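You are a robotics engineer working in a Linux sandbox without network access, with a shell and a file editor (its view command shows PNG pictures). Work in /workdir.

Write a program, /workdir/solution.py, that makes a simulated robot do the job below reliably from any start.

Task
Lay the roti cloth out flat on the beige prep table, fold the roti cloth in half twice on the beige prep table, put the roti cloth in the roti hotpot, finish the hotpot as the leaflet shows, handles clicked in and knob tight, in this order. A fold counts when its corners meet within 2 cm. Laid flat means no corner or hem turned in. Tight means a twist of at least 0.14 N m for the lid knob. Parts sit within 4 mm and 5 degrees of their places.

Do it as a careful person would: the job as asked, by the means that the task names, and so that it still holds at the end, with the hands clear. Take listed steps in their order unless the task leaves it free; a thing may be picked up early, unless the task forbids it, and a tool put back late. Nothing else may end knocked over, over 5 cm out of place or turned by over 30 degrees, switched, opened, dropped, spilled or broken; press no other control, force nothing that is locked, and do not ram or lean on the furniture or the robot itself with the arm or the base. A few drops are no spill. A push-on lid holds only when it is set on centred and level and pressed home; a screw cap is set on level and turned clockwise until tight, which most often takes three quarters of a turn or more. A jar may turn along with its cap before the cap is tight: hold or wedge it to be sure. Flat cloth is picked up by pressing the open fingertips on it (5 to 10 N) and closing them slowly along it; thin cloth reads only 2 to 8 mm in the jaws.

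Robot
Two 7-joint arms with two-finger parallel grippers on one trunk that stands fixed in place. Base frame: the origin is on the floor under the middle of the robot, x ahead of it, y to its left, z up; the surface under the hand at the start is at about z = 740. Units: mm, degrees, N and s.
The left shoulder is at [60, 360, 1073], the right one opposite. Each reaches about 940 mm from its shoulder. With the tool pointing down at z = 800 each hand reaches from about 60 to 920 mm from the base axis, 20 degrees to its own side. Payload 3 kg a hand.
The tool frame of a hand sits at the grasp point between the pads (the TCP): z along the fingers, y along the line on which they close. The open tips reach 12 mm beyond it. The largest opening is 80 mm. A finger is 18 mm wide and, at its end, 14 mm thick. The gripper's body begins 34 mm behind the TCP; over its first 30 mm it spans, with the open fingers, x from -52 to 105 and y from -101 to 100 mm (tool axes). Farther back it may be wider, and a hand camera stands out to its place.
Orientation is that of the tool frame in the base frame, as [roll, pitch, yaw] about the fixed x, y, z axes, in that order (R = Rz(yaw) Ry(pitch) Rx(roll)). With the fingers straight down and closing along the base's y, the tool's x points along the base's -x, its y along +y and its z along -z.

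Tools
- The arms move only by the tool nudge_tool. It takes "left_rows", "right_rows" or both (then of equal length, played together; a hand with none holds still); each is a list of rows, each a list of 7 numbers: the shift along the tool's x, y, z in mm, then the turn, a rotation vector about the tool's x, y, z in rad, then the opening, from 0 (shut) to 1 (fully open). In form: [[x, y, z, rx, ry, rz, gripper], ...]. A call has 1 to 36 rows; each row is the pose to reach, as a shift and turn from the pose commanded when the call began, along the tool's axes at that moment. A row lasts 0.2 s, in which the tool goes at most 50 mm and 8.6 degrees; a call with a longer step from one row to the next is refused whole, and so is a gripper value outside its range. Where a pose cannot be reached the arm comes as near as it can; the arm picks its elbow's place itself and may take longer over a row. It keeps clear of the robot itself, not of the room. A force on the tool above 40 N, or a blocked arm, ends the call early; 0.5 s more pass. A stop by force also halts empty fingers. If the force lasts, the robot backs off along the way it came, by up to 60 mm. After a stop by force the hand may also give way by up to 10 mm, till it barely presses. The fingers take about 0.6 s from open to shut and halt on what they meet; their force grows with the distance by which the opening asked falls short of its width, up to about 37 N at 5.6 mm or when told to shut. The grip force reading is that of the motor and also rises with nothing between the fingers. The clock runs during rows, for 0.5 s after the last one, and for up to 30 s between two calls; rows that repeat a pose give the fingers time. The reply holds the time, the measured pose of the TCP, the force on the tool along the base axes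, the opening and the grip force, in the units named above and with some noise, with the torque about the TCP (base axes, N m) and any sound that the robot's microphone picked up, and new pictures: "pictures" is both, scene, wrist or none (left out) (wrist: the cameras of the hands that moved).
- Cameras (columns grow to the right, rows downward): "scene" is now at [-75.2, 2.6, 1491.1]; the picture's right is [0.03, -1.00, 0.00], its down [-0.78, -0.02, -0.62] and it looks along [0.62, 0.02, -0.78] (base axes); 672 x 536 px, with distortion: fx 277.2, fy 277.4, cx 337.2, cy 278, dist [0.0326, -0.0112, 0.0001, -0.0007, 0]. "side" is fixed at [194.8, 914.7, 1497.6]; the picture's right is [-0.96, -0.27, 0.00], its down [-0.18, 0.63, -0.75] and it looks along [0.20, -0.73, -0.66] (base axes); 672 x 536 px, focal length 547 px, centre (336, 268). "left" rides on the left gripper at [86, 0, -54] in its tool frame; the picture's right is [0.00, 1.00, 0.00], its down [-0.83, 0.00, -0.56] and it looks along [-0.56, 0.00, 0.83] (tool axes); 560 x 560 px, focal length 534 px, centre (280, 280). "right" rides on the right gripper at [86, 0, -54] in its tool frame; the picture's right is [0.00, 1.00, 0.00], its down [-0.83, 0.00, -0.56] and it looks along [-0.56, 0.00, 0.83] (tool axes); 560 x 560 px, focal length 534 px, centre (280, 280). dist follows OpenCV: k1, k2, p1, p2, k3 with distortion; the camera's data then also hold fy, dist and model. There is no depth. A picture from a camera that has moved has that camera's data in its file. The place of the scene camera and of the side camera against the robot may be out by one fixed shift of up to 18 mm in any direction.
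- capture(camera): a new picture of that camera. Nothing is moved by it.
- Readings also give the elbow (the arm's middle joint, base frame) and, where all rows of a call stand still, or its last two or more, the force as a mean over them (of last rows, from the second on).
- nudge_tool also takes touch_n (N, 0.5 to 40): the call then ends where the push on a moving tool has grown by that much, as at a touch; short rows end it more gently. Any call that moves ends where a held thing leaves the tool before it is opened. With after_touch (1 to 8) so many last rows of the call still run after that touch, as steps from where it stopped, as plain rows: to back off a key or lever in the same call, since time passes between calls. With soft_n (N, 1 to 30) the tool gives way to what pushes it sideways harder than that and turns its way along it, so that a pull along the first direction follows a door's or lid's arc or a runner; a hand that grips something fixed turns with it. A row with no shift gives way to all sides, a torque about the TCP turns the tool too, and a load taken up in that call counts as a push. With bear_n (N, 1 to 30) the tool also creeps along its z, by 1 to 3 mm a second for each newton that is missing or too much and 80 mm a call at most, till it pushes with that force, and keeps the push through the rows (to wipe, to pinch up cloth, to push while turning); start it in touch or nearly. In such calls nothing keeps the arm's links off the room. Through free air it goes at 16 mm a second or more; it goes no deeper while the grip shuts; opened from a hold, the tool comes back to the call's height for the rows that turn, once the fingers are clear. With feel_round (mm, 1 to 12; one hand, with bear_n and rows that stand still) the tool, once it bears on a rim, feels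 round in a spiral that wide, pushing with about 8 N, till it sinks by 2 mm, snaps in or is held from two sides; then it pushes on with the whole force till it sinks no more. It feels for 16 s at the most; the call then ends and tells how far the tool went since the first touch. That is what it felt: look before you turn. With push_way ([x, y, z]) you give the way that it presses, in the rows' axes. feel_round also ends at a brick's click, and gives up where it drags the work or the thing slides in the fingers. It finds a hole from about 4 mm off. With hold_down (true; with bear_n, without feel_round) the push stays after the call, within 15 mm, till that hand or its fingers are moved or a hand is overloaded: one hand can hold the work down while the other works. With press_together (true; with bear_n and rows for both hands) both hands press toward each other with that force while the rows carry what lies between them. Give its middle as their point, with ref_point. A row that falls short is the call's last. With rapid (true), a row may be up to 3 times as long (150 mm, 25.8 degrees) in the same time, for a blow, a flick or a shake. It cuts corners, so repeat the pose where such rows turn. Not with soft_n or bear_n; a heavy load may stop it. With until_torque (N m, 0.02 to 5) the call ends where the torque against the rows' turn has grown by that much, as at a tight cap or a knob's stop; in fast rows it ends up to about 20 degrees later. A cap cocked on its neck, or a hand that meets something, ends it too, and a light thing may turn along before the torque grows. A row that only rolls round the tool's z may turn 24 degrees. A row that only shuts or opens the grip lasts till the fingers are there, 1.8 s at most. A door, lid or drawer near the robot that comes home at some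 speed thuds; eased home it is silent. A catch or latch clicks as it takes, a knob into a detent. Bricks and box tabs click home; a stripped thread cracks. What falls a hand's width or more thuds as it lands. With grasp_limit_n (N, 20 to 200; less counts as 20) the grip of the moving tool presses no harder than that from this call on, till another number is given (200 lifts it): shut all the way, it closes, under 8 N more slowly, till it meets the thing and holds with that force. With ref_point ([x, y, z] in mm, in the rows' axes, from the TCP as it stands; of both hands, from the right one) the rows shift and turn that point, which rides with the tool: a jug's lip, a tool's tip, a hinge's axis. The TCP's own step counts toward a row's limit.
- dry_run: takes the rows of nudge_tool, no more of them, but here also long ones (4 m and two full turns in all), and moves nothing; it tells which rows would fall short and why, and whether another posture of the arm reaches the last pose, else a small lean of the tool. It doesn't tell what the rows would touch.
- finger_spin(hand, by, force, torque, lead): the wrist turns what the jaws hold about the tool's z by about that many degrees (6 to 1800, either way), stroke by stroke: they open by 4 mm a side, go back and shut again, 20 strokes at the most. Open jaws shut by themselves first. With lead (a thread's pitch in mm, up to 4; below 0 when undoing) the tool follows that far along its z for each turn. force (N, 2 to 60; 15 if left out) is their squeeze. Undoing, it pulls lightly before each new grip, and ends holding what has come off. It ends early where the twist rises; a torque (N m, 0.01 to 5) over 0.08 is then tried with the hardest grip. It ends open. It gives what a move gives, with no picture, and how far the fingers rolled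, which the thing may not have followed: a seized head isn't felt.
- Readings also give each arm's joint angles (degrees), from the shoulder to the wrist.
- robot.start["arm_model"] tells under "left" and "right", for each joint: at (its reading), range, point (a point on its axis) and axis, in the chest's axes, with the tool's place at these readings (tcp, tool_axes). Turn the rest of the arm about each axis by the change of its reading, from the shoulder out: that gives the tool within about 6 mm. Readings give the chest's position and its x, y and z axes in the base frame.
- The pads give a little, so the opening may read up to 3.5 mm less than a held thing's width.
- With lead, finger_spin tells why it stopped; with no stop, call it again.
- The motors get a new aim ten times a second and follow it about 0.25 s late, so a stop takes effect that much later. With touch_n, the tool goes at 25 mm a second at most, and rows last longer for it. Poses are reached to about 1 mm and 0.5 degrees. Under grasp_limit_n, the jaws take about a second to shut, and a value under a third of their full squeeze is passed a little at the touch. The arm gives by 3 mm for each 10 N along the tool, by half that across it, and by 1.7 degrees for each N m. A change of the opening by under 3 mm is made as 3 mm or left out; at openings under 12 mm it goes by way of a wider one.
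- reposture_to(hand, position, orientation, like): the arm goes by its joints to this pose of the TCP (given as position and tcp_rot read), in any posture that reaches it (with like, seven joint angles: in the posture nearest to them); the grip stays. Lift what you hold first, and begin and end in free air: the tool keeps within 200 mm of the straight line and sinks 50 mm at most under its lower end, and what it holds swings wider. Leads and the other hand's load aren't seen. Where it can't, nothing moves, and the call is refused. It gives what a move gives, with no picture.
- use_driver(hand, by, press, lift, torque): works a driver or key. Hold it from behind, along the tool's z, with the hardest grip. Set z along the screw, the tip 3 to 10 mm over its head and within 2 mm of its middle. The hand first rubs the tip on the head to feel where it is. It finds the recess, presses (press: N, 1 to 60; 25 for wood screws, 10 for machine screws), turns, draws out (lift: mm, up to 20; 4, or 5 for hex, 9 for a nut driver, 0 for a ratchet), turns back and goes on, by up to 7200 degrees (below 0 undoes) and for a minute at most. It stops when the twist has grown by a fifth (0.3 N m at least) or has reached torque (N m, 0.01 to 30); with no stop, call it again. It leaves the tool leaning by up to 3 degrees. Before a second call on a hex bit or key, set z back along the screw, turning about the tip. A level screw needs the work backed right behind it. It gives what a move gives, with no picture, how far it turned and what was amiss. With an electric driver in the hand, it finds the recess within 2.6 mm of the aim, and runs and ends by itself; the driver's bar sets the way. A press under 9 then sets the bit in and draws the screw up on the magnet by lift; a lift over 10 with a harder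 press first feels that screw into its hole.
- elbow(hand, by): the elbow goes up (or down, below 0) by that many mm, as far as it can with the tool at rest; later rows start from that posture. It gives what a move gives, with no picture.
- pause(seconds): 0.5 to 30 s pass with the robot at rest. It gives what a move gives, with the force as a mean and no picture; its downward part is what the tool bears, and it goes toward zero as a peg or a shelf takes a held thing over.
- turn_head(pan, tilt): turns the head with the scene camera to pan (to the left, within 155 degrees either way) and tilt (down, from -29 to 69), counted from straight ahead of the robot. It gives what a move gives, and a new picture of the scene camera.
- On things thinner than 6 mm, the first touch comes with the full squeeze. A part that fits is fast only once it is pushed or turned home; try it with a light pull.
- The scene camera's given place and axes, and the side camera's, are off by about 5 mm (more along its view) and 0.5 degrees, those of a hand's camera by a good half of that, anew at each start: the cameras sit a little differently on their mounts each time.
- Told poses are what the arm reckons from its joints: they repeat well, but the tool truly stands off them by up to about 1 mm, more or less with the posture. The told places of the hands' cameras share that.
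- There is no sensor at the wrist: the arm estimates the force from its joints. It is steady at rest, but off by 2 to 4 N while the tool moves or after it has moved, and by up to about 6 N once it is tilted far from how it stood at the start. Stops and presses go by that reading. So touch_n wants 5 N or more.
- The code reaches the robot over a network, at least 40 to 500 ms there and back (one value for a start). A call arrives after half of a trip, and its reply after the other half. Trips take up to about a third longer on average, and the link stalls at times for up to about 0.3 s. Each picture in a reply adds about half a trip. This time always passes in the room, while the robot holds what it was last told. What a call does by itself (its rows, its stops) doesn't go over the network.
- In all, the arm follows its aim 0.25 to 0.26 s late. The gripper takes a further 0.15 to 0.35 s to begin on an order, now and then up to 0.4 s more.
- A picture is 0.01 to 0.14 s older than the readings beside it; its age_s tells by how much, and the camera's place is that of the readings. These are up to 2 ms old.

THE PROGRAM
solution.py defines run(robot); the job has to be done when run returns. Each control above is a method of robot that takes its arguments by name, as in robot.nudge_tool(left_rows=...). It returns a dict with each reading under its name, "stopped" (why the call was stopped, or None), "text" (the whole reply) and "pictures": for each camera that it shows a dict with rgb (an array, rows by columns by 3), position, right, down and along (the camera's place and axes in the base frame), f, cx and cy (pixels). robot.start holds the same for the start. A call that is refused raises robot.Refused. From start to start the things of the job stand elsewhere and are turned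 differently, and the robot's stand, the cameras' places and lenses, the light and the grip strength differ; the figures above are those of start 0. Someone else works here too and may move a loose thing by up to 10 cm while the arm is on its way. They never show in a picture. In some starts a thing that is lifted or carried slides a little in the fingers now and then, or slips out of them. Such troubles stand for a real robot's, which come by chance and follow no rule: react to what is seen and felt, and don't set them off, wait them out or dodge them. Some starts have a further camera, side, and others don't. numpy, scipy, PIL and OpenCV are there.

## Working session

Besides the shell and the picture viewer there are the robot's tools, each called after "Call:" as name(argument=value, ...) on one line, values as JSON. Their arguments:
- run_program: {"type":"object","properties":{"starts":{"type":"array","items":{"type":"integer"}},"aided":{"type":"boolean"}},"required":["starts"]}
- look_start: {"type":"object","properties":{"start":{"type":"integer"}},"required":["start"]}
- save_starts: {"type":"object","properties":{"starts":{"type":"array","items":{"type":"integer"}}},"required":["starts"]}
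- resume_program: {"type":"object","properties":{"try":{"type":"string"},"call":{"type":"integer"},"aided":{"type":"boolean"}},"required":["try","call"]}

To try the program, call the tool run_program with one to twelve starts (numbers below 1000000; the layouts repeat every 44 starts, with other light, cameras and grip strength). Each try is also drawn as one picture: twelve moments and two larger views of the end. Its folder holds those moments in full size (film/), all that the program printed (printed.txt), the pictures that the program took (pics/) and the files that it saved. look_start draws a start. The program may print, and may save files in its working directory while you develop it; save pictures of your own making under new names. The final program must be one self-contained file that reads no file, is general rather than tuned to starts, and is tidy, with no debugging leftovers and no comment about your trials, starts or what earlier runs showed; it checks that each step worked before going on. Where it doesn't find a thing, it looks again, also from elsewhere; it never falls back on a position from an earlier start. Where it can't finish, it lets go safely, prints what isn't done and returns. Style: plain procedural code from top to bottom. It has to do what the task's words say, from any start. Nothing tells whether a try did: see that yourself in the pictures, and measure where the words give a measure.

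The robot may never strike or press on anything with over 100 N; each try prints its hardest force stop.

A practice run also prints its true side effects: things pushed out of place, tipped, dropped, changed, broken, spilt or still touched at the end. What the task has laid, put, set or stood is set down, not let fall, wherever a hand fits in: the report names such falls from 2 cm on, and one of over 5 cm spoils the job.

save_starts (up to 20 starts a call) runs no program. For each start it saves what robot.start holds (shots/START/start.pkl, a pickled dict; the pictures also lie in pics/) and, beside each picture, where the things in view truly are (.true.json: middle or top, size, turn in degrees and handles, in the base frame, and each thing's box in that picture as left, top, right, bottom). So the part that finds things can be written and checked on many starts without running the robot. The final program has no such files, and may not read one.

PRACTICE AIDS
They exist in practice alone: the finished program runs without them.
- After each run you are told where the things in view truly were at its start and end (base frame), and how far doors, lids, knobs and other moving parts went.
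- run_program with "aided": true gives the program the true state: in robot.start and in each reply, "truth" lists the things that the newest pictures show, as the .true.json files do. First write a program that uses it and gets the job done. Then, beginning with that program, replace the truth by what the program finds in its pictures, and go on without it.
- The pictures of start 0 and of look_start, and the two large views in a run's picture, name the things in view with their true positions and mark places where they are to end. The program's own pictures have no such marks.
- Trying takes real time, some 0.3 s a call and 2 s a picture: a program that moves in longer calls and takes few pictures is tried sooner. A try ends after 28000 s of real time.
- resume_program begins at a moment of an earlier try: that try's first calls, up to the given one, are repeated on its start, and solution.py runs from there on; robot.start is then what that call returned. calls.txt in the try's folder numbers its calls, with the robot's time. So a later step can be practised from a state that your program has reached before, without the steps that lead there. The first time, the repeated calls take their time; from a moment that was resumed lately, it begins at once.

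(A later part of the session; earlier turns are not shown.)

```bash
cd /workdir; cat src/see.py src/pot.py src/main.py
```

```text
# ---------------------------------------------------------------- pictures

def colour_planes(rgb):
    """Log green over red, log blue over green and log brightness."""
    logs = np.log(cv2.GaussianBlur(rgb.astype(np.float32), (0, 0), 0.9) + 4)
    return np.dstack([logs[..., 1] - logs[..., 0], logs[..., 2] - logs[..., 1], logs.mean(axis=2)])


def table_tint(planes):
    """The commonest colour of the brighter half of a picture."""
    bright = planes[planes[..., 2] > np.median(planes[..., 2])]
    counts = np.histogram2d(bright[:, 0], bright[:, 1], bins=120, range=[[-0.3, 0.3]] * 2)[0]
    peak = np.unravel_index(cv2.GaussianBlur(counts, (0, 0), 2).argmax(), counts.shape)
    return np.array([peak[0] * 0.005 - 0.2975, peak[1] * 0.005 - 0.2975, 0.0])


def plan_of(view, z):
    """The picture laid onto the level z, one pixel a millimetre, columns along x and rows along y."""
    origin = view["position"][:2] + view["along"][:2] * (z - view["position"][2]) / view["along"][2] - PLAN / 2
    x, y = np.meshgrid(origin[0] + np.arange(PLAN), origin[1] + np.arange(PLAN))
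    rays = np.dstack([x, y, np.full_like(x, z)]) - view["position"]
    column = (view["cx"] - 0.5 + view["f"] * (rays @ view["right"]) / (rays @ view["along"])).astype(np.float32)
    row = (view["cy"] - 0.5 + view["f"] * (rays @ view["down"]) / (rays @ view["along"])).astype(np.float32)
    green, blue, light = cv2.split(cv2.remap(view["planes"], column, row, cv2.INTER_LINEAR))
    seen = cv2.remap(view["clear"], column, row, cv2.INTER_NEAREST) > 0
    return {"origin": origin, "x": x, "y": y, "green": green, "blue": blue, "light": light, "seen": seen}


def sample(image, plan, points):
    at = np.asarray(points) - plan["origin"]
    return ndimage.map_coordinates(np.asarray(image, np.float32), [at[..., 1], at[..., 0]], order=1)


def disc(radius):
    return cv2.getStructuringElement(cv2.MORPH_ELLIPSE, (2 * radius + 1, 2 * radius + 1))


def grown(mask, radius):
    change = cv2.dilate if radius > 0 else cv2.erode
    return change(mask.astype(np.uint8), disc(abs(radius))) > 0


def largest(mask):
    labels, count = ndimage.label(mask)
    return labels == 1 + np.bincount(labels.ravel())[1:].argmax() if count else mask


def outline_of(mask, plan):
    contour = max(cv2.findContours(mask.astype(np.uint8), cv2.RETR_EXTERNAL, cv2.CHAIN_APPROX_NONE)[0], key=len)
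    points = contour[:, 0] + plan["origin"]
    lengths = np.concatenate([[0], np.cumsum(np.linalg.norm(np.diff(points, axis=0), axis=1))])
    steps = np.arange(0, lengths[-1], 1.0)
    even = np.column_stack([np.interp(steps, lengths, column) for column in points.T])
    return ndimage.gaussian_filter1d(even[::-1], 1.5, axis=0, mode="wrap")


def bare_table(plan):
    return plan["seen"] & (np.abs(plan["green"] + plan["blue"]) < 0.045) & (np.abs(plan["green"]) < 0.04)


def redness(plan, full=0.3):
    return (plan["seen"] * (plan["blue"] > -0.1) * np.clip(-plan["green"] / full, 0, 1)).astype(np.float32)


# ---------------------------------------------------------------- finding the things

def find_table_corner(view):
    """Where the table's front edge meets its left edge."""
    plan = plan_of(view, TABLE)
    table = ndimage.binary_fill_holes(largest(grown(grown(bare_table(plan), -3), 3)))
    corner, light, seen = [], np.exp(plan["light"]), grown(plan["seen"], -12)
    for axis, way in ((0, lambda image: image), (1, lambda image: image.T[:, ::-1])):
        first = way(table).argmax(axis=1)
        lines = np.flatnonzero(way(table).any(axis=1) & way(seen)[np.arange(PLAN), first])
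        if len(lines) < 60:
            return None
        edge = int(np.median(first[lines]))
        lines = lines[np.abs(first[lines] - edge) < 5]
        if len(lines) < 50:
            return None
        rises = np.diff(np.median(way(light)[lines, edge - 7:edge + 8], axis=0)).clip(0) ** 2
        edge += rises @ (np.arange(14) - 6.5) / rises.sum()
        corner.append(plan["origin"][axis] + (PLAN - 1 - edge if axis else edge))
    return {"centre": np.array(corner)}


def ring_kernel(inner, outer):
    radius = np.hypot(*np.mgrid[-150:151, -150:151])
    ring = ((radius >= inner) & (radius <= outer)).astype(np.float32)
    return ring / ring.sum()


def fit_circle(plan, image, centre, radii):
    """The circle along the steepest rise of the image outward, and the share of rays that agree with it."""
    ways = np.array([toward(angle) for angle in range(0, 360, 3)])
    steps = np.arange(radii[0], radii[1], 0.25)
    rays = centre + steps[None, :, None] * ways[:, None]
    rises = ndimage.gaussian_filter1d(sample(image, plan, rays), 3, axis=1, order=1)
    good = (sample(plan["seen"], plan, rays).min(axis=1) > 0.99) & (rises.max(axis=1) > 0.3 * np.median(rises.max(axis=1)))
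    points = rays[np.arange(len(ways)), rises.argmax(axis=1)][good]
    if len(points) < 30:
        return centre, 0.0, 0.0
    fit = optimize.least_squares(lambda c: np.linalg.norm(points - c[:2], axis=1) - c[2],
                                 [*centre, np.median(np.linalg.norm(points - centre, axis=1))], loss="cauchy", f_scale=0.6)
    return fit.x[:2], fit.x[2], (np.abs(fit.fun) < 1.5).sum() / len(ways)


def best_match(plan, image, kernel):
    _, score, _, at = cv2.minMaxLoc(cv2.filter2D(image, -1, kernel, borderType=cv2.BORDER_CONSTANT))
    return score, plan["origin"] + at


def find_pot(view):
    """The middle of the open pot's rim and the heading of its sockets."""
    plan = plan_of(view, POT_RIM)
    score, centre = best_match(plan, redness(plan), ring_kernel(127, 132) - ring_kernel(105, 122))
    centre, radius, share = fit_circle(plan, -plan["green"], centre, (117, 134))
    if score < 0.2 or share < 0.25 or abs(radius - STEEL_RADIUS) > 5:
        return None
    plan = plan_of(view, SOCKET_TOP)
    angles = np.arange(0, 180, 0.25)
    block = np.array([[side * r, t] for side in (-1, 1) for r in (152, 156, 158.5) for t in range(-32, 33, 2)])
    beside = np.array([[side * r, t] for side in (-1, 1) for r in (152, 156, 158.5) for t in (-40, -38, -36, 36, 38, 40)])
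    red = cv2.GaussianBlur(redness(plan, 0.4), (0, 0), 1.0)
    inside, outside = (sample(red, plan, centre + np.array([turned_all(part, a) for a in angles])).mean(axis=1)
                       for part in (block, beside))
    return {"centre": centre, "sockets": angles[(inside - 0.5 * outside).argmax()], "radius": radius}


def find_lid(view, z):
    """The middle of the lid's cream ring, for a lid whose stud ends at the level z."""
    plan = plan_of(view, z - RING_BELOW_STUD)
    score, centre = best_match(plan, redness(plan), ring_kernel(20, 128))
    centre, radius, share = fit_circle(plan, plan["green"], centre, (92, 122))
    return {"centre": centre, "radius": radius} if score > 0.4 and share > 0.25 and abs(radius - 107.5) < 6 else None


def find_tray(view):
    plan = plan_of(view, TABLE + 8)
    wood = largest(grown(grown(plan["seen"] & (plan["green"] < -0.08) & (plan["blue"] < -0.17), -2), 4))
    if wood.sum() < 4000:
        return None
    points = cv2.findNonZero(wood.astype(np.uint8))
    return {"centre": plan["origin"] + cv2.minAreaRect(points)[0], "hull": plan["origin"] + cv2.convexHull(points)[:, 0]}


def cream_parts(view, z):
    """The middles, sizes and headings of the cream things over the tray, taken at the level z."""
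    tray, plan = find_tray(view), plan_of(view, z)
    if tray is None:
        return []
    nadir, height = view["position"][:2], view["position"][2]
    hull = nadir + (tray["hull"] - nadir) * (height - z) / (height - TABLE - 8) - plan["origin"]
    over_tray = grown(cv2.fillConvexPoly(np.zeros((PLAN, PLAN), np.uint8), np.int32(hull), 1), -7) & plan["seen"]
    wood = np.median(plan["light"][over_tray])
    bright = over_tray & (plan["blue"] > -0.17) & (plan["light"] > wood + 0.25)
    labels, count = ndimage.label(grown(grown(bright, -2), 2))
    parts = []
    for label in range(1, count + 1):
        blob = labels == label
        top = np.percentile(plan["light"][blob], 70)
        weight = grown(blob, 3) * np.clip(3 * (np.exp(plan["light"] - top) - 0.5), 0, 1)
        points = np.column_stack([plan["x"][weight > 0], plan["y"][weight > 0]])
        spread, ways = np.linalg.eigh(np.cov(points.T, aweights=weight[weight > 0]))
        if blob.sum() > 450:
            parts.append({"centre": np.average(points, axis=0, weights=weight[weight > 0]),
                          "size": np.sqrt(12 * spread[::-1]), "heading": heading(ways[:, 1])})
    return parts


def nearest_part(view, z, shape):
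    parts = [part for part in cream_parts(view, z) if shape(*part["size"])]
    return min(parts, key=lambda part: np.linalg.norm(part["centre"] - view["aim"]), default=None)


def find_handle(view):
    return nearest_part(view, HANDLE_TOP, lambda length, width: 52 < length < 80 and width < 36)


def find_knob(view):
    return nearest_part(view, KNOB_TOP, lambda length, width: length < 42 and width > 22)


def leaflet_foot(view):
    """Points along the near edge of what stands behind the cloth and the pot."""
    plan = plan_of(view, TABLE)
    cloth = cloth_mask(plan)[0]
    from_pot = np.hypot(plan["x"] - world["pot"]["centre"][0], plan["y"] - world["pot"]["centre"][1])
    other = plan["seen"] & ~bare_table(plan) & (from_pot > 205)
    if cloth is not None:
        other &= ~grown(cloth, 4)
    other = grown(grown(other & (plan["x"] > world["pot"]["centre"][0] + POT_RADIUS), -4), 4)
    lines = np.flatnonzero(other.any(axis=1))[::8]
    return plan["origin"] + np.column_stack([other.argmax(axis=1)[lines], lines])


def cloth_mask(plan):
    shade = cv2.GaussianBlur(plan["green"] - plan["blue"], (0, 0), 1.0)
    cool = cv2.GaussianBlur(plan["green"] + plan["blue"], (0, 0), 1.2)
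    dark = grown(grown(plan["seen"] & (plan["green"] > 0.3) & (shade > 0.4), -1), 1)
    dark &= largest(grown(dark, 25))
    if dark.sum() < 400:
        return None, None
    bright = plan["seen"] & (plan["light"] - np.median(plan["light"][dark]) > 0.3)
    tinted = (shade > 0.045) & (plan["green"] > 0.05) & (cool > 0.06) & (bright | (plan["seen"] & (shade > 0.2)))
    tinted = dark | (grown(grown(tinted, -2), 2) & grown(dark, 34))
    white = (cool > 0.043) & (shade > -0.07) & bright & grown(tinted, 19)
    mask = ndimage.binary_fill_holes(largest(grown(grown(tinted | white, 1), -4)))
    return grown(mask, 3), tinted


def corner_at(plan, mask, levels, outline, index):
    """A bend of the outline, with a fit that tells how well its shape and checks match a corner of the cloth."""
    hems, anchors, bows = [], [], []
    for sign in (1, -1):
        points = outline[(index + sign * np.arange(6, 32)) % len(outline)]
        hems.append(unit(points[-6:].mean(axis=0) - points[:6].mean(axis=0)))
        anchors.append(points.mean(axis=0))
        bows.append(np.std(points @ turned(hems[-1], 90)))
    best = {"fit": 0.0, "tip": outline[index], "out": heading(-hems[0] - hems[1]), "kind": None}
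    if not 50 < wrap(heading(hems[1]) - heading(hems[0])) < 120:
        return best
    tip = anchors[0] + hems[0] * np.linalg.solve(np.column_stack([hems[0], -hems[1]]), anchors[1] - anchors[0])[0]
    blunt = np.linalg.norm(outline - tip, axis=1).min()
    flaws = 0.04 * max(blunt - 3.5, 0) + 0.15 * max(max(bows) - 0.7, 0)
    cells = np.array([k + part for k in range(3) for part in (0.22, 0.5, 0.78)])
    u, v = np.meshgrid(cells, cells, indexing="ij")
    for short_u, short_v in itertools.product((1.03, 0.95, 0.87), repeat=2):
        points = tip + CHECK * (short_u * u[..., None] * hems[0] + short_v * v[..., None] * hems[1])
        seen, inside = sample(levels, plan, points), sample(mask, plan, points)
        for odd_u, odd_v in itertools.product((0, 1), repeat=2):
            wanted = (u.astype(int) + odd_u) % 2 + (v.astype(int) + odd_v) % 2
            agree = inside * (np.abs(seen - wanted) < 0.5)
            fit = 0.7 * agree[:6, :6].mean() + 0.3 * agree.mean() - flaws
            if fit > best["fit"]:
                best.update(fit=fit, tip=tip, kind=(odd_u, odd_v), blunt=blunt)
    return best


def find_cloth(view, z=TABLE + 2):
    """The cloth's outline and its bends. A bend's kind tells which of its two hems begin in a green stripe."""
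    plan = plan_of(view, z)
    mask, tinted = cloth_mask(plan)
    if mask is None:
        return None
    outline = outline_of(mask, plan)
    ahead, behind = np.roll(outline, -18, axis=0) - outline, outline - np.roll(outline, 18, axis=0)
    bend = wrap(np.degrees(np.arctan2(ahead[:, 1], ahead[:, 0]) - np.arctan2(behind[:, 1], behind[:, 0])))
    bend = ndimage.gaussian_filter1d(bend, 2, mode="wrap")
    peaks = np.flatnonzero((bend > 40) & (bend == ndimage.maximum_filter1d(bend, 41, mode="wrap")))
    levels = np.interp(plan["green"] - plan["blue"], [-0.025, 0.08, 0.2, 0.55], [0, 1, 1.2, 2])
    return {"plan": plan, "mask": mask, "tinted": tinted, "outline": outline, "area": mask.sum() / SIDE ** 2,
            "centre": np.array([plan["x"][mask].mean(), plan["y"][mask].mean()]),
            "whole": not (grown(mask, 4) & ~plan["seen"]).any(),
            "bends": [corner_at(plan, mask, levels, outline, index) for index in peaks]}


def box_of(cloth):
    """The smallest rectangle round the green of a folded cloth; its heading is that of the longer side."""
    (x, y), size, angle = cv2.minAreaRect(cv2.findNonZero((cloth["tinted"] & cloth["mask"]).astype(np.uint8)))
    return {"centre": cloth["plan"]["origin"] + (x, y), "length": max(size), "width": min(size),
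            "heading": 90 + wrap(angle + 90 * (size[0] < size[1]) - 90, 180)}


# ---------------------------------------------------------------- finishing the hotpot

def take(robot, name, finder, likely, top, grip_z, gap, width, yaw_of):
    """Find a part and grip it from above with the right hand. Gives the place where it stood."""
    for _ in range(4):
        part = locate(robot, "right", name, finder, likely, top)
        likely = part["centre"]
        pose = make_pose("right", part["centre"], grip_z, yaw_of(part))
        if move(robot, {"right": [at_least(pose, 890), shifted(pose, z=30)]}, gap=gap) and move(robot, {"right": [pose]}, step=12):
            if abs(set_gap(robot, "right", 0) - width) < 2.5:
                return part["centre"]
            set_gap(robot, "right", gap)
        rise(robot, ["right"], 80)
    raise GiveUp(f"the {name} can't be gripped")


def press_down(robot, force, rows=10, **options):
    """Press what the right hand holds straight down, and give the height at which the hand ends."""
    play(robot, {"right": [pose_of("right")] * rows}, bear_n=force, **options)
    return pose_of("right")[2]


def let_part_go(robot, gap):
    """Ease the push off, open the fingers and go up."""
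    set_gap(robot, "right", gap)
    rise(robot, ["right"], 70)


def check_right_camera(robot):
    park(robot, "left")
    beside_pot = world["pot"]["centre"] + [-40, -290]
    measure_tint(robot, "right", beside_pot)
    world["tray"] = locate(robot, "right", "handle tray", find_tray, beside_pot, KNOB_TOP, within=60)["centre"]
    knob = locate(robot, "right", "lid knob", find_knob, world["tray"] - [60, 0], KNOB_TOP, within=30)
    world["knob"] = calibrate(robot, "right", find_knob, knob["centre"], KNOB_TOP)


def wrist_yaw(place, yaw):
    """Of the two yaws that give the same grip, the one that leaves the right wrist more room."""
    middle = middle_yaw("right", place)
    return middle + wrap(yaw - middle, 180)


def fit_handles(robot):
    check_right_camera(robot)
    first = world["pot"]["sockets"]
    for socket in (first, first + 180):
        pot = locate_pot(robot, "right")
        socket += wrap(pot["sockets"] - socket, 180)
        take(robot, "handle", find_handle, world["tray"] + [20, 0], HANDLE_TOP, HANDLE_TOP - 7, 40, 11.5,
             lambda handle: wrist_yaw(handle["centre"], handle["heading"]))
        place = pot["centre"] + SOCKET_RADIUS * toward(socket)
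        over = make_pose("right", place, 856, wrist_yaw(place, socket + 90))
        move(robot, {"right": [at_least(pose_of("right"), 850)]}, step=20)
        move(robot, {"right": [at_least(pose_of("right"), 895), at_least(over, 895), over]}, hold=1)
        if press_down(robot, 24) > 841:
            rise(robot, ["right"], 6)
            if press_down(robot, 26, feel_round=3) > 841:
                raise GiveUp("a handle doesn't click in")
        let_part_go(robot, 35)


def fit_lid(robot):
    pot = locate_pot(robot, "right")
    take(robot, "lid", lambda view: find_lid(view, STUD_TOP), world["tray"] + [30, -280], STUD_TOP, STUD_TOP + 3, 25, 5.3,
         lambda lid: middle_yaw("right", lid["centre"]))
    over = make_pose("right", pot["centre"], 858, pose_of("right")[3])
    move(robot, {"right": [shifted(pose_of("right"), z=30)]}, step=10)
    move(robot, {"right": [at_least(pose_of("right"), 895), at_least(over, 895), over]}, step=25, hold=2)
    if press_down(robot, 8) > SEATED_STUD_TOP + 5 and press_down(robot, 10, feel_round=4) > SEATED_STUD_TOP + 5:
        raise GiveUp("the lid doesn't sink into the pot")
    let_part_go(robot, 25)


def twist(robot, by, step, **options):
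    """Turn the right hand clockwise while it bears down, and give the torque that it then feels."""
    start = pose_of("right")
    angles = np.concatenate([np.linspace(0, by, int(by / step) + 2)[1:], [by] * 3])
    play(robot, {"right": [shifted(start, yaw=-angle) for angle in angles]}, bear_n=14, **options)
    return now["right_torque"][2]


def fit_knob(robot):
    lid = locate(robot, "right", "lid", lambda view: find_lid(view, SEATED_STUD_TOP), world["pot"]["centre"], SEATED_STUD_TOP)
    middle = middle_yaw("right", lid["centre"])
    take(robot, "lid knob", find_knob, world["knob"], KNOB_TOP, KNOB_TOP - 5, 60, 35,
         lambda knob: wrist_yaw(knob["centre"], 0))
    over = make_pose("right", lid["centre"], 868, middle + 140)
    move(robot, {"right": [at_least(pose_of("right"), 900), at_least(over, 900), over]}, hold=1)
    if press_down(robot, 8, feel_round=3) > 860:
        raise GiveUp("the knob doesn't go onto the stud")
    for _ in range(8):
        twist(robot, 250, 23, until_torque=0.25)
        if np.mean([twist(robot, 7, 4) for _ in range(4)]) > 0.22:
            return let_part_go(robot, 55)
        height = pose_of("right")[2]
        set_gap(robot, "right", 50)
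        back = make_pose("right", lid["centre"], height + 1, middle + 140)
        start = pose_of("right")
        play(robot, {"right": [shifted(start, z=height + 1 - start[2], yaw=angle) for angle in np.linspace(0, back[3] - start[3], 15)]})
        set_gap(robot, "right", 0)
    raise GiveUp("the knob doesn't come tight")


# ---------------------------------------------------------------- the job

def survey(robot):
    """Find the table's edges, the pot, the cloth and the leaflet with the left hand's camera."""
    park(robot, "right")
    measure_tint(robot, "left", [560, 420])
    corner = locate(robot, "left", "table's corner", find_table_corner, [400, 600], TABLE, within=150)["centre"]
    world["front"], world["left edge"] = calibrate(robot, "left", find_table_corner, corner + [60, -60], TABLE)
    world["cloth"] = locate_pot(robot, "left")["centre"] + [40, 220]
    world["leaflet"] = leaflet_foot(look(robot, "left", np.array([world["front"] + 320, world["cloth"][1]]), TABLE))
    choose_spot()


def let_go(robot):
    """Set down what the hands hold, open them and take them clear."""
    for hand in HANDS:
        if grip[hand] == 0 and gap_of(hand) > 0.8:
            move(robot, {hand: [shifted(pose_of(hand), z=TABLE + 20 - pose_of(hand)[2])]}, step=15, touch_n=8)
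        set_gap(robot, hand, 60)
        park(robot, hand)


def run(robot):
    now.update(robot.start)
    grip.update({hand: 80 for hand in HANDS})
    steps = [("look the table over", survey), ("spread the cloth and fold it twice", fold_cloth),
             ("put the cloth in the hotpot", stow_cloth), ("click the handles in", fit_handles),
             ("put the lid on", fit_lid), ("screw the knob tight", fit_knob)]
    for index, (_, step) in enumerate(steps):
        try:
            step(robot)
        except (GiveUp, robot.Refused) as reason:
            print(f"Stopped: {reason}. Not done: {', '.join(name for name, _ in steps[index:])}.")
            let_go(robot)
            return
    park(robot, "right")
    print("The cloth lies folded in the hotpot, and the hotpot is finished.")
```

```bash
cd /workdir; cat dev/b.sh dev/hooks.py dev/x1.py dev/logs.sh dev/seq.py dev/ts.py dev/ed.py; ls dev; ls; ls runs 2>/dev/null | tail -5
```

```text
cd /workdir; cat src/head.py src/arm.py src/see.py src/cloth.py src/pot.py src/main.py > solution.py
if [ -n "$1" ]; then cat dev/hooks.py >> solution.py; [ -n "$2" ] && cat dev/$2.py >> solution.py; echo "def run(robot): $1" >> solution.py; fi
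python3 -c "import ast;ast.parse(open('solution.py').read())"; python3 -m pyflakes solution.py 2>/dev/null | grep -v redefinition; wc -l solution.py


# ======== DEV HOOKS
import pickle, builtins, functools, time, traceback
_n = [0]; _depth = [0]; _R = [None]
def log(*a):
    with open('log.txt', 'a') as f: builtins.print(f"{now.get('time_s', 0):6.0f}" + ' ' * (1 + _depth[0]), *a, file=f)
def brief(v):
    if isinstance(v, (bool, np.bool_)) or v is None or isinstance(v, str): return str(v)
    if isinstance(v, (int, float, np.number)): return f'{float(v):.1f}'.rstrip('0').rstrip('.') if v else '0'
    if isinstance(v, dict): return '{' + ' '.join(f'{k}:{brief(x)}' for k, x in v.items() if k not in ('plan', 'mask', 'tinted', 'outline', 'bends', 'hull', 'lay', 'lift')) + '}'
    if isinstance(v, (list, tuple, np.ndarray)): return '[' + ','.join(brief(x) for x in v) + ']' if len(v) < 9 else '..'
    return '_'
def tru(name): return [t for t in now.get('truth') or [] if t['name'] == name and 'centre' in t]
def _trace(name, args=True):
    f = globals()[name]
    @functools.wraps(f)
    def g(*a, **k):
        log(name, *(brief(x) for x in a[1:] if args), f'(call {_R[0].n})'); _depth[0] += 1
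        try: r = f(*a, **k)
        finally: _depth[0] -= 1
        if r is not None: log(' ->', brief(r), 'gaps', now['left_finger_gap'], now['right_finger_gap'])
        return r
    globals()[name] = g
for _f in ('pinch', 'shove', 'lay_out', 'scoop', 'calibrate', 'take', 'press_down', 'twist', 'push_over_edge'): _trace(_f)
for _f in ('drag_out', 'bring_within_reach', 'fold_once', 'fold_again', 'stow_cloth', 'square_up', 'let_cloth_go', 'spread', 'fit_handles', 'fit_lid', 'fit_knob'): _trace(_f, False)
_glance = glance
def glance(robot, hand, aim):
    v = _glance(robot, hand, aim); _n[0] += 1
    pic = dict(now['pictures'][hand]); name = traceback.extract_stack()[-4].name
    pickle.dump({'pic': pic, 'truth': now.get('truth'), 'tint': world['tint'][hand].copy(), 'position': v['position'], 'clear': v['clear'], 'aim': aim, 'world': dict(world), 'call': _R[0].n},
                open(f'{_n[0]:03d}_{name}.pkl', 'wb'))
    return v
_locate = locate
def locate(robot, hand, name, *a, **k):
    r = _locate(robot, hand, name, *a, **k)
    key = {'hotpot': 'roti hotpot', 'handle': 'hotpot handle', 'lid': 'hotpot lid'}.get(name, name); T = tru(key)
    if name == 'roti cloth':
        t = T[0] if T else None
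        log(f'#{_n[0]} cloth a={r["area"]:.2f}', brief(r['centre'].round()), ' '.join(f"{'WPD'[sum(b['kind'])]}{b['fit']*100:.0f}" for b in r['bends'] if b['fit'] > .5), 'box', brief([box_of(r)[k] for k in ('length', 'width', 'heading')]),
            t and (brief(t['own_corners']), t['lies_open'], t['top_z']), f'(call {_R[0].n})')
    else:
        T = sorted(T, key=lambda t: np.linalg.norm(r['centre'] - t['centre'][:2]))
        log(f'#{_n[0]}', name, brief(r), T and ('err', brief(r['centre'] - T[0]['centre'][:2]), T[0]['yaw']))
    return r
_move = move
def move(robot, paths, *a, **k):
    r = _move(robot, paths, *a, **k)
    if not r and not now['stopped']: log('MOVE SHORT', {h: (brief(pose_of(h)), brief(p[-1]), brief(now[h + '_joint angles'])) for h, p in paths.items()})
    return r
class Spy:
    def __init__(s, robot, n): s.r = robot; s.n = n; s.start = robot.start; s.Refused = robot.Refused
    def __getattr__(s, name):
        def call(**k):
            r = getattr(s.r, name)(**k); s.n += 1
            if name == 'reposture_to': log('reposture', k['hand'], brief(now[k['hand'] + '_joint angles']), brief(r[k['hand'] + '_joint angles']))
            odd = [l[:170] for l in r['text'].split('\n') if l.startswith(('heard', 'stopped')) or 'left the' in l]
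            if odd: log('!!', *odd, f'(call {s.n})')
            return r
        return call
def print(*a): log(*a); builtins.print(*a)
_run = run
def dev(robot, body=None, saved=None, n=0):
    robot = _R[0] = Spy(robot, n)
    try:
        if body is None: return _run(robot)
        now.update(robot.start); grip.update({h: 0 if gap_of(h) < 12 else min(gap_of(h), 80) for h in HANDS})
        if saved: world.update(pickle.loads(saved))
        body(robot)
    except GiveUp as e: print('GiveUp', e)
    except Exception: log(traceback.format_exc()); raise
    finally: log('END cpu', round(time.process_time()), brief(world.get('camera error')))
SPREADING_MOVES = 6
cd /workdir; date; n=${1:-1}; for d in $(ls -d runs/*/ | tail -$n); do echo "=== $d"; if [ -n "$2" ]; then grep -E "$2" $d/log.txt; else cat $d/log.txt; fi | cut -c1-${3:-230}; done
# usage: seq.py RUN COLS HALF SCALE [pattern] [starts...] : cloth views of a batch, one row a start
exec(open('/workdir/dev/ts.py').read().split("if __name__")[0])
import re
run,cols,half,s=sys.argv[1],int(sys.argv[2]),int(sys.argv[3]),float(sys.argv[4]); ims=[]
for spec in sys.argv[5:] or [d.split('start')[1] for d in sorted(glob.glob(f'/workdir/runs/{run}_start*'))]:
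    st,_,rng=spec.partition(':'); d=f'/workdir/runs/{run}_start{st}'
    ns=[int(n) for n in re.findall(r'#(\d+) cloth',open(d+'/log.txt').read())]
    if rng: ns=eval(f'ns[{rng}]') if ':' in rng else [int(n) for n in rng.split(',')]
    row=[]
    for n in ns:
        f=glob.glob(f'{d}/{n:03d}_*.pkl')[0]; dd,v=load(f); t=tr(dd,'roti cloth')
        row.append(draw(v,find_cloth(v),f'{st}#{n}',t[0] if t else None,half,s,marks=dd['world']['leaflet']))
    while len(row)%cols and not rng: row.append(np.zeros_like(row[0]))
    ims+=row
grid(ims,cols)
import sys,glob,pickle,os
for n in ('head','arm','see'): exec(open(f'/workdir/src/{n}.py').read())
for n in ('cloth','pot'):
    if os.path.exists(f'/workdir/src/{n}.py'): exec(open(f'/workdir/src/{n}.py').read())
def mkview(d):
    p=d['pic']
    v={k:np.array(p[k],float) for k in('position','right','down','along','f','cx','cy')}; v['rgb']=p['rgb']
    if 'position' in d: v['position']=d['position']
    pl=colour_planes(p['rgb']); v['planes']=(pl-(table_tint(pl) if d.get('tint') is None else d['tint'])).astype(np.float32)
    c=np.ones((560,560),np.uint8); c[412:,:117]=0; c[412:,-117:]=0; v['clear']=d.get('clear',c); v['aim']=d.get('aim',v['position'][:2])
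    return v
def load(f):
    d=pickle.load(open(f,'rb')); return d,mkview(d)
def rgbplan(v,z):
    w=dict(v); w['planes']=v['rgb'].astype(np.float32); p=plan_of(w,z); return np.dstack([p['light'],p['blue'],p['green']]).astype(np.uint8)
def draw(v,c,name,t=None,half=200,s=1.0,z=742,marks=()):
    im=np.ascontiguousarray(rgbplan(v,z).transpose(1,0,2)[::-1,::-1]); o=plan_of(v,z)['origin']
    px=lambda q:(int(round(PLAN-1-(q[1]-o[1]))),int(round(PLAN-1-(q[0]-o[0]))))
    m=(PLAN//2,PLAN//2); fs=.42/s
    if c:
        for q in c['outline'][::2]: im[px(q)[1]%PLAN,px(q)[0]%PLAN]=(255,0,0)
        for k in c['bends']:
            col=(0,255,255) if k['fit']>.8 else (255,0,255)
            cv2.line(im,px(k['tip']),px(k['tip']+12*toward(k['out'])),col,2)
            if k['fit']>.5: cv2.putText(im,f"{'WPD'[sum(k['kind'])]}{k['fit']*100:.0f}",px(k['tip']+22*toward(k['out'])+[-4,14]),0,fs,col,1 if s>.8 else 2)
        m=px(c['centre'])
    for q in marks: cv2.circle(im,px(q),2,(0,255,0),-1)
    if t:
        for i,k in enumerate(t['own_corners']):
            cv2.circle(im,px(k),3,(0,0,255),1); cv2.putText(im,f'{i}'+(f'+{int(k[2]-741)}' if k[2]>746 else ''),(px(k)[0]+4,px(k)[1]+12),0,fs,(0,0,255),1 if s>.8 else 2)
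    im=cv2.resize(cv2.getRectSubPix(im,(2*half,2*half),m),None,fx=s,fy=s,interpolation=cv2.INTER_AREA)
    cv2.putText(im,name+(f" a{c['area']:.2f} {int(c['centre'][0])},{int(c['centre'][1])}" if c else ''),(2,11),0,.38,(255,255,0),1)
    return im
def grid(ims,cols,out='/workdir/dev/v.png'):
    ims=list(ims)
    while len(ims)%cols: ims.append(np.zeros_like(ims[0]))
    cv2.imwrite(out,np.vstack([np.hstack(ims[i:i+cols]) for i in range(0,len(ims),cols)]))
def tr(d,name,key='centre'): return [t for t in (d.get('truth') or []) if t['name']==name and key in t]
def cv(f,half,s):
    d,v=load(f); t=tr(d,'roti cloth')
    return draw(v,find_cloth(v),f.split('/')[-2].split('_start')[1]+':'+os.path.basename(f)[:-4],t[0] if t else None,half,s)
if __name__=='__main__':
    grid([cv(f,int(sys.argv[2]),float(sys.argv[3])) for f in sys.argv[4:]],int(sys.argv[1]))
def sub(f,a,b):
    f='/workdir/src/'+f+'.py' if '/' not in f else f
    s=open(f).read(); assert s.count(a)==1,(f,s.count(a),a); open(f,'w').write(s.replace(a,b))
def func(f,name,new):
    import re
    f='/workdir/src/'+f+'.py'; s=open(f).read()
    m=re.search(r'^def '+name+r'\(.*?(?=^def |^# -----|\Z)',s,re.S|re.M); assert m,name
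    open(f,'w').write(s[:m.start()]+(new.strip('\n')+'\n\n\n' if new else '')+s[m.end():])
a1.py
a2.py
a3.py
b.sh
crop.py
dbg.py
e1.py
e10.py
e11.py
e12.py
e13.py
e14.py
e15.py
e16.py
e17.py
e18.py
e19.py
e2.py
e20.py
e21.py
e22.py
e23.py
e24.py
e25.py
e26.py
e27.py
e28.py
e29.py
e3.py
e30.py
e31.py
e32.py
e33.py
e34.py
e35.py
e4.py
e5.py
e6.py
e7.py
e8.py
e9.py
ed.py
hooks.py
lib0.py
lib1.py
logs.sh
m0.png
m12.png
m24.png
m36.png
mk.sh
mont.py
seq.py
show.sh
summ.py
summ2.py
t1.py
t2.py
t3.py
t4.py
t5.py
t6.py
tri.py
ts.py
v.png
v2.png
vis.py
x1.py
dev
pics
runs
shots
solution.py
src
start0
059_start4
059_start5
059_start6
059_start8
059_start9
```

```bash
cd /workdir; for s in 2 6 1; do echo == $s; cut -c1-200 runs/059_start$s/log.txt | grep -v "calibrate\|table's\|hotpot"; done; cat runs/059_start6/calls.txt | sed -n 20,70p | cut -c1-200
```

```text
== 2
    25   -> [244.7,618.5] gaps 80.2 80.2
    35  spread (call 17)
    37   #9 cloth a=0.31 [466,47] P58 box [254.7,135.4,163.6] ('[[363,93,741],[482,95,741],[580,89,741],[436,-8,798]]', 0.29, 818.0) (call 19)
    37   drag_out (call 19)
    37    pinch {left:[498.8,62.5,756.2,-86.3,-12,0]} (call 19)
    48     -> True gaps 2.3 80.2
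    63   #11 cloth a=0.35 [479,444] W100 P88 P70 D90 box [256.3,157.9,168.4] ('[[373,390,741],[447,540,741],[617,389,741],[447,425,742]]', 0.36, 782.0) (call 29)
    63   bring_within_reach (call 29)
    63    shove [487,461.6] [485,280.7] 0 (call 29)
    74     -> True gaps 80.2 80.2
    74    -> True gaps 80.2 80.2
    77   #12 cloth a=0.44 [482,288] W100 P100 D86 box [231.3,216,129.8] ('[[350,241,741],[492,416,741],[631,257,741],[454,235,741]]', 0.45, 779.0) (call 35)
    77   lay_out {grips:{left:[482.2,374.4,755,-102,0,0] right:[378.6,263.7,755,54.5,0,0]} outs:{left:135 right:-135}} (call 35)
    77    pinch {left:[482.2,374.4,755,-102,0,0] right:[378.6,263.7,755,54.5,0,0]} (call 35)
    93     -> True gaps 1.9 2.7
   116   #13 cloth a=0.84 [496,230] P76 W100 P100 D97 box [268,267,90] ('[[374,87,741],[366,355,742],[637,347,741],[622,116,741]]', 0.84, 774.0) (call 45)
   116   lay_out {grips:{left:[605,317.5,755,-136.4,0,0] right:[601,129.4,755,117.4,0,0]} outs:{left:45 right:-45}} (call 45)
   116    pinch {left:[605,317.5,755,-136.4,0,0] right:[601,129.4,755,117.4,0,0]} (call 45)
   133     -> True gaps 1.9 1.5
   138    let_cloth_go (call 49)
   141     MOVE SHORT {'left': ('[344.8,316.3,811.3,-134.9,0.2,-0.1]', '[344.6,316.3,775,-134.9,0.1,-0.1]', '[81.2,-3.6,-81.6,173.7,-29.1,7.7,-106.4]')}
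   154   #15 cloth a=0.18 [326,288] W69 box [139.8,110.8,32.8] ('[[386,257,741],[278,304,741],[376,344,741],[298,289,741]]', 0.18, 815.0) (call 57)
   154   drag_out (call 57)
   154    pinch {left:[365.7,283.8,755.7,-189.8,-6,0]} (call 57)
   165     -> True gaps 7.2 49.8
   177   reposture left [74.3,-34.2,-51.8,138.5,-65.6,55.3,-99.5] [-1.8,-20.9,15.6,142.6,-27,32.1,-124.1]
   180   #16 cloth a=0.19 [656,261] P57 P50 P66 box [149.8,144.4,22] ('[[713,237,741],[583,265,741],[616,355,741],[612,270,747]]', 0.21, 791.0) (call 66)
   180   drag_out (call 66)
   180    pinch {left:[625.7,220.3,756.6,-119.2,18,0]} (call 66)
   190     -> True gaps 13.3 49.8
   198  GiveUp the cloth won't lie flat
   198  END cpu 5 {left:[-2.9,1.4,2.5] right:[0,0,0]}
== 6
    25   -> [245.7,768.9] gaps 80.1 80.1
    36  spread (call 17)
    38   #9 cloth a=0.29 [521,253] P78 W100 D54 box [249.8,114,166] ('[[406,242,741],[497,288,741],[640,293,741],[596,192,747]]', 0.31, 790.0) (call 19)
    38   bring_within_reach (call 19)
    38    -> False gaps 80.1 80.1
    38   drag_out (call 19)
    38    pinch {left:[606.8,267.1,755,-140.9,0,0]} (call 19)
    55     -> True gaps 2.2 80.1
    67   #10 cloth a=0.38 [543,523] P66 W100 D82 box [292.6,128.4,68.2] ('[[531,356,741],[519,494,741],[549,673,745],[621,603,748]]', 0.39, 783.0) (call 27)
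    67   bring_within_reach (call 27)
    67    -> False gaps 80.1 80.1
    67   bring_within_reach (call 27)
    67    shove [554.2,564.1] [460,516.9] 0 (call 27)
    85     -> True gaps 80.1 80.1
    85    -> True gaps 80.1 80.1
    88   #11 cloth a=0.38 [457,476] D84 P69 W100 P79 box [290.8,139.1,75.2] ('[[473,309,741],[455,460,742],[455,625,745],[528,558,747]]', 0.39, 782.0) (call 33)
    88   drag_out (call 33)
    88    pinch {left:[412.7,467.1,755,23.2,0,0]} (call 33)
   107     -> True gaps 2.2 80.1
   118   #12 cloth a=0.43 [368,406] D86 P69 W100 P72 box [265.6,165,68.8] ('[[392,244,741],[331,406,741],[346,552,746],[436,504,747]]', 0.44, 773.0) (call 45)
   118   lay_out {grips:{left:[418.8,485.9,755,-146.5,0,0] right:[382.5,284.3,756.2,102.5,12,0]} outs:{left:45 right:-45}} (call 45)
   118    pinch {left:[418.8,485.9,755,-146.5,0,0] right:[382.5,284.3,756.2,102.5,12,0]} (call 45)
   135     -> True gaps 1.8 2.2
   139    let_cloth_go (call 49)
   169   reposture left [24.2,-5.7,-55,127.9,-19.3,22.2,-160.3] [-16.1,-3.4,-15,128.6,-10.6,20.5,-166.4]
   183  GiveUp the roti cloth is not to be seen
   183  END cpu 20 {left:[-0.6,-0.3,0.7] right:[0,0,0]}
== 1
    22   -> [346.4,617.9] gaps 80.0 80.0
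    32  spread (call 15)
    34   #8 cloth a=0.32 [628,137] W54 W52 P73 box [223.9,155.4,167.6] ('[[537,171,741],[633,205,741],[769,177,741],[629,73,742]]', 0.34, 784.0) (call 17)
    34   drag_out (call 17)
    34    pinch {left:[579.9,176.4,755,-115.1,0,0]} (call 17)
    45     -> True gaps 2.6 80.0
    56   #9 cloth a=0.35 [581,376] P57 P97 P55 box [230.7,148.3,139.3] ('[[490,402,741],[583,471,741],[721,349,741],[607,303,742]]', 0.37, 776.0) (call 25)
    56   drag_out (call 25)
    56    pinch {left:[596.7,317.6,755,65.2,0,0]} (call 25)
    70     -> True gaps 1.8 80.0
    85   #10 cloth a=0.86 [534,203] W100 P99 box [272.8,267.1,52.9] ('[[428,181,741],[500,386,741],[717,229,741],[544,58,741]]', 0.88, 765.0) (call 33)
    85   bring_within_reach (call 33)
    85    shove [528.1,202.3] [520,197.2] 0 (call 33)
    94     -> True gaps 80.0 80.0
    94    -> True gaps 80.0 80.0
    98   #11 cloth a=0.86 [530,200] W100 P100 box [269,268.3,53.7] ('[[424,180,741],[497,382,741],[711,226,741],[542,56,742]]', 0.88, 765.0) (call 39)
    98   lay_out {grips:{left:[498.8,339.5,755,-69.7,0,0] right:[661.5,218.2,756.9,189.1,30,0]} outs:{left:45 right:-45}} (call 39)
    98    pinch {left:[498.8,339.5,755,-69.7,0,0] right:[661.5,218.2,756.9,189.1,30,0]} (call 39)
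   114     -> True gaps 2.0 1.8
   133   #12 cloth a=0.75 [525,204] W100 P85 D82 box [264.2,248.4,87.7] ('[[464,331,741],[655,311,741],[649,75,741],[423,131,742]]', 0.75, 763.0) (call 49)
   133   lay_out {grips:{left:[613.1,306.6,755,-180.1,0,0] right:[617.2,99.6,755,141.2,0,0]} outs:{left:45 right:-45}} (call 49)
   133    pinch {left:[613.1,306.6,755,-180.1,0,0] right:[617.2,99.6,755,141.2,0,0]} (call 49)
   139     !! stopped in row 10 (left hand): the held thing left the tool; the commanded pose is now the measured one (call 52)
   142     -> True gaps 6.4 2.7
   161   #13 cloth a=0.80 [516,211] P56 box [264.6,252.9,84.5] ('[[444,298,741],[651,327,741],[625,70,741],[407,131,741]]', 0.81, 771.0) (call 59)
   161   drag_out (call 59)
   161    pinch {left:[619.2,304.2,755,-150.8,0,0]} (call 59)
   171     -> True gaps 2.3 44.1
   177  GiveUp the cloth won't lie flat
   177  END cpu 5 {left:[0,-0.2,-0.6] right:[0,0,0]}
20 47.8 s nudge_tool
21 48.8 s nudge_tool
22 54.8 s nudge_tool
23 59.5 s nudge_tool
24 62.3 s nudge_tool
25 63.6 s nudge_tool
26 67.0 s nudge_tool
27 67.2 s capture
28 79.5 s nudge_tool
29 80.4 s nudge_tool
30 84.0 s nudge_tool
31 85.3 s nudge_tool
32 87.7 s nudge_tool
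33 87.8 s capture
34 94.0 s nudge_tool
35 94.8 s nudge_tool
36 98.9 s nudge_tool
37 99.7 s nudge_tool
38 101.0 s nudge_tool
39 101.8 s nudge_tool
40 106.7 s nudge_tool
41 108.9 s nudge_tool
42 111.8 s nudge_tool
43 113.0 s nudge_tool
44 118.1 s nudge_tool
45 118.2 s capture
46 123.4 s nudge_tool
47 124.3 s nudge_tool
48 134.7 s nudge_tool
49 139.2 s nudge_tool
50 142.2 s nudge_tool
51 143.9 s nudge_tool
52 145.1 s nudge_tool
53 149.4 s nudge_tool
54 152.8 s nudge_tool
55 153.0 s capture
56 155.0 s nudge_tool
57 155.1 s capture
58 157.3 s nudge_tool
59 157.4 s capture
60 160.2 s nudge_tool
61 160.3 s capture
62 162.6 s nudge_tool
63 162.7 s capture
64 166.1 s nudge_tool
65 166.2 s capture
66 169.0 s nudge_tool
67 171.1 s reposture_to
68 171.2 s capture
69 175.5 s nudge_tool
70 175.6 s capture
```

```bash
cd /workdir; grep -l rapid dev/*.py; grep -l dry_run dev/*.py; python3 dev/seq.py 059 6 190 0.7 1 5 11 2:0:4
```

```text
dev/e4.py
dev/e7.py
```

View /workdir/dev/v.png

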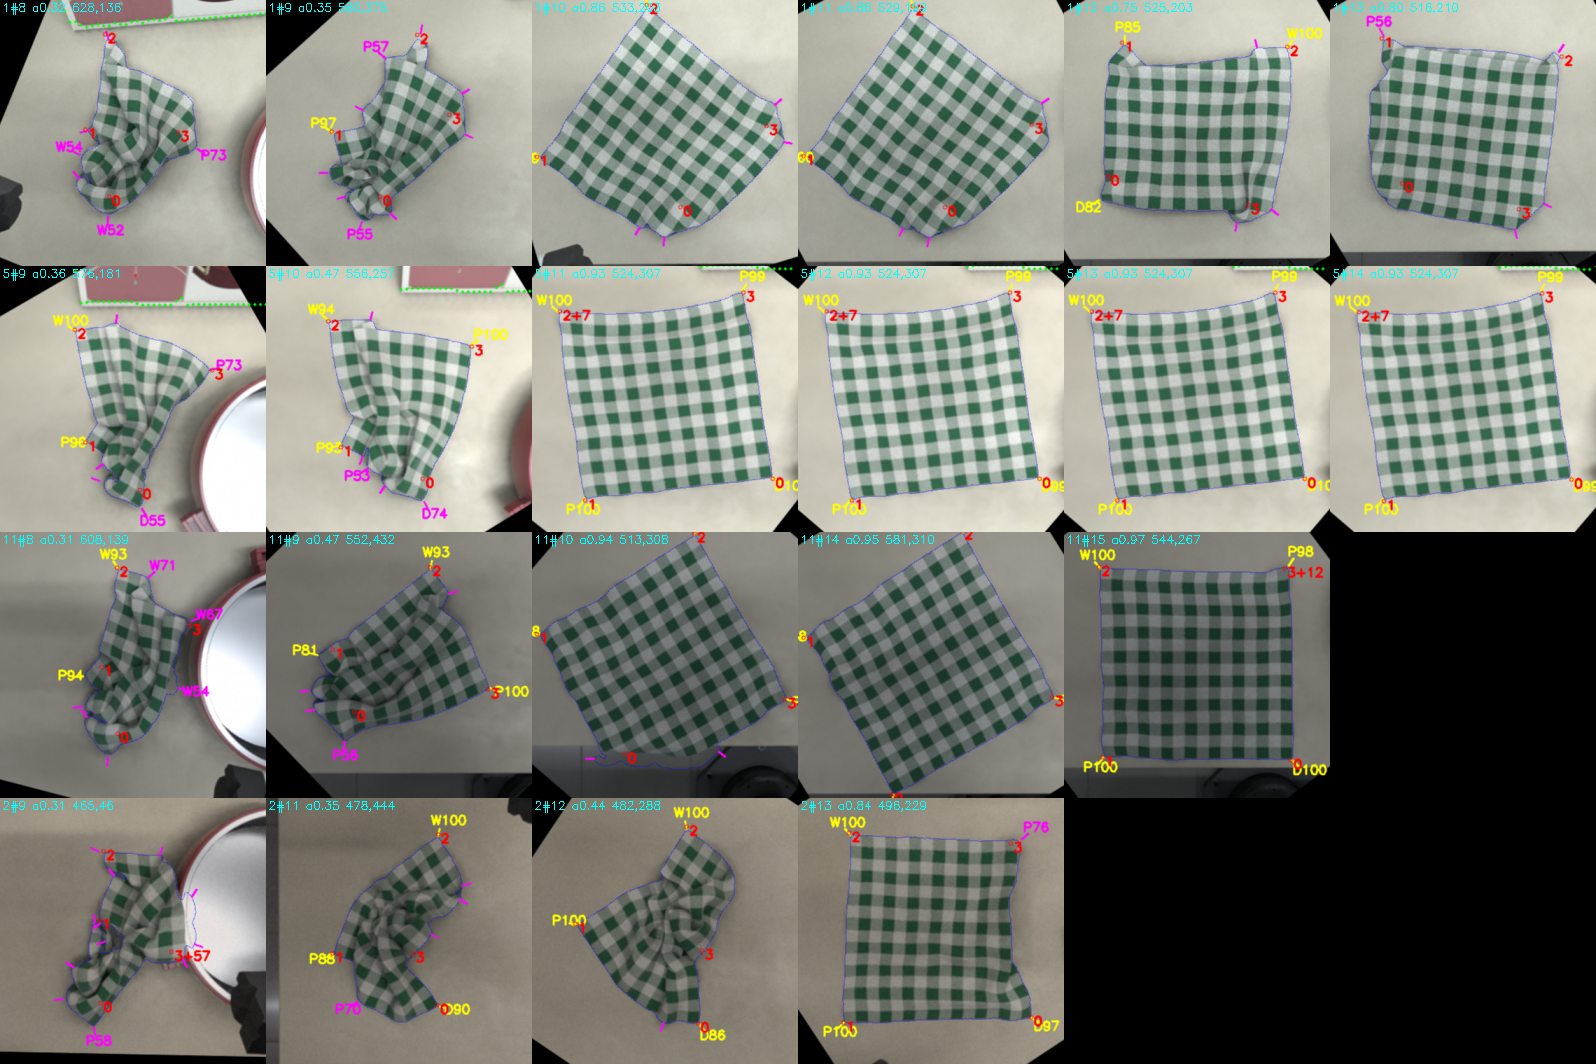

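```bash
cd /workdir; python3 dev/seq.py 059 6 190 0.7 0 4 8 9 13 16; for s in 0 4 8 9 13 16; do grep -h "cloth a=" runs/059_start$s/log.txt | sed 's/box.*(call/(call/' | awk -v s=$s '{printf "%s%s %s %s | ", s, $2, $4, $NF} END {print ""}'; done
```

```text
0#11 a=0.28 23) | 0#12 a=0.46 31) | 0#13 a=0.75 42) | 0#14 a=0.75 49) | 0#15 a=0.75 56) | 0#16 a=0.75 63) | 
4#9 a=0.36 19) | 4#10 a=0.39 25) | 4#11 a=0.66 39) | 4#12 a=0.66 46) | 4#13 a=0.66 53) | 4#14 a=0.66 60) | 
8#10 a=0.32 21) | 8#11 a=0.56 29) | 8#12 a=0.56 35) | 8#13 a=0.89 45) | 8#14 a=0.90 60) | 8#15 a=0.87 75) | 
9#9 a=0.29 19) | 9#10 a=0.41 27) | 9#11 a=0.74 33) | 9#12 a=0.71 47) | 9#14 a=0.67 59) | 9#15 a=0.68 65) | 
13#7 a=0.30 15) | 13#8 a=0.31 22) | 13#9 a=0.31 29) | 13#10 a=0.31 36) | 13#11 a=0.31 43) | 13#12 a=0.30 49) | 
16#8 a=0.33 17) | 16#9 a=0.51 25) | 16#10 a=0.77 38) | 16#11 a=0.77 45) | 16#12 a=0.77 52) | 16#13 a=0.77 59) | 
```

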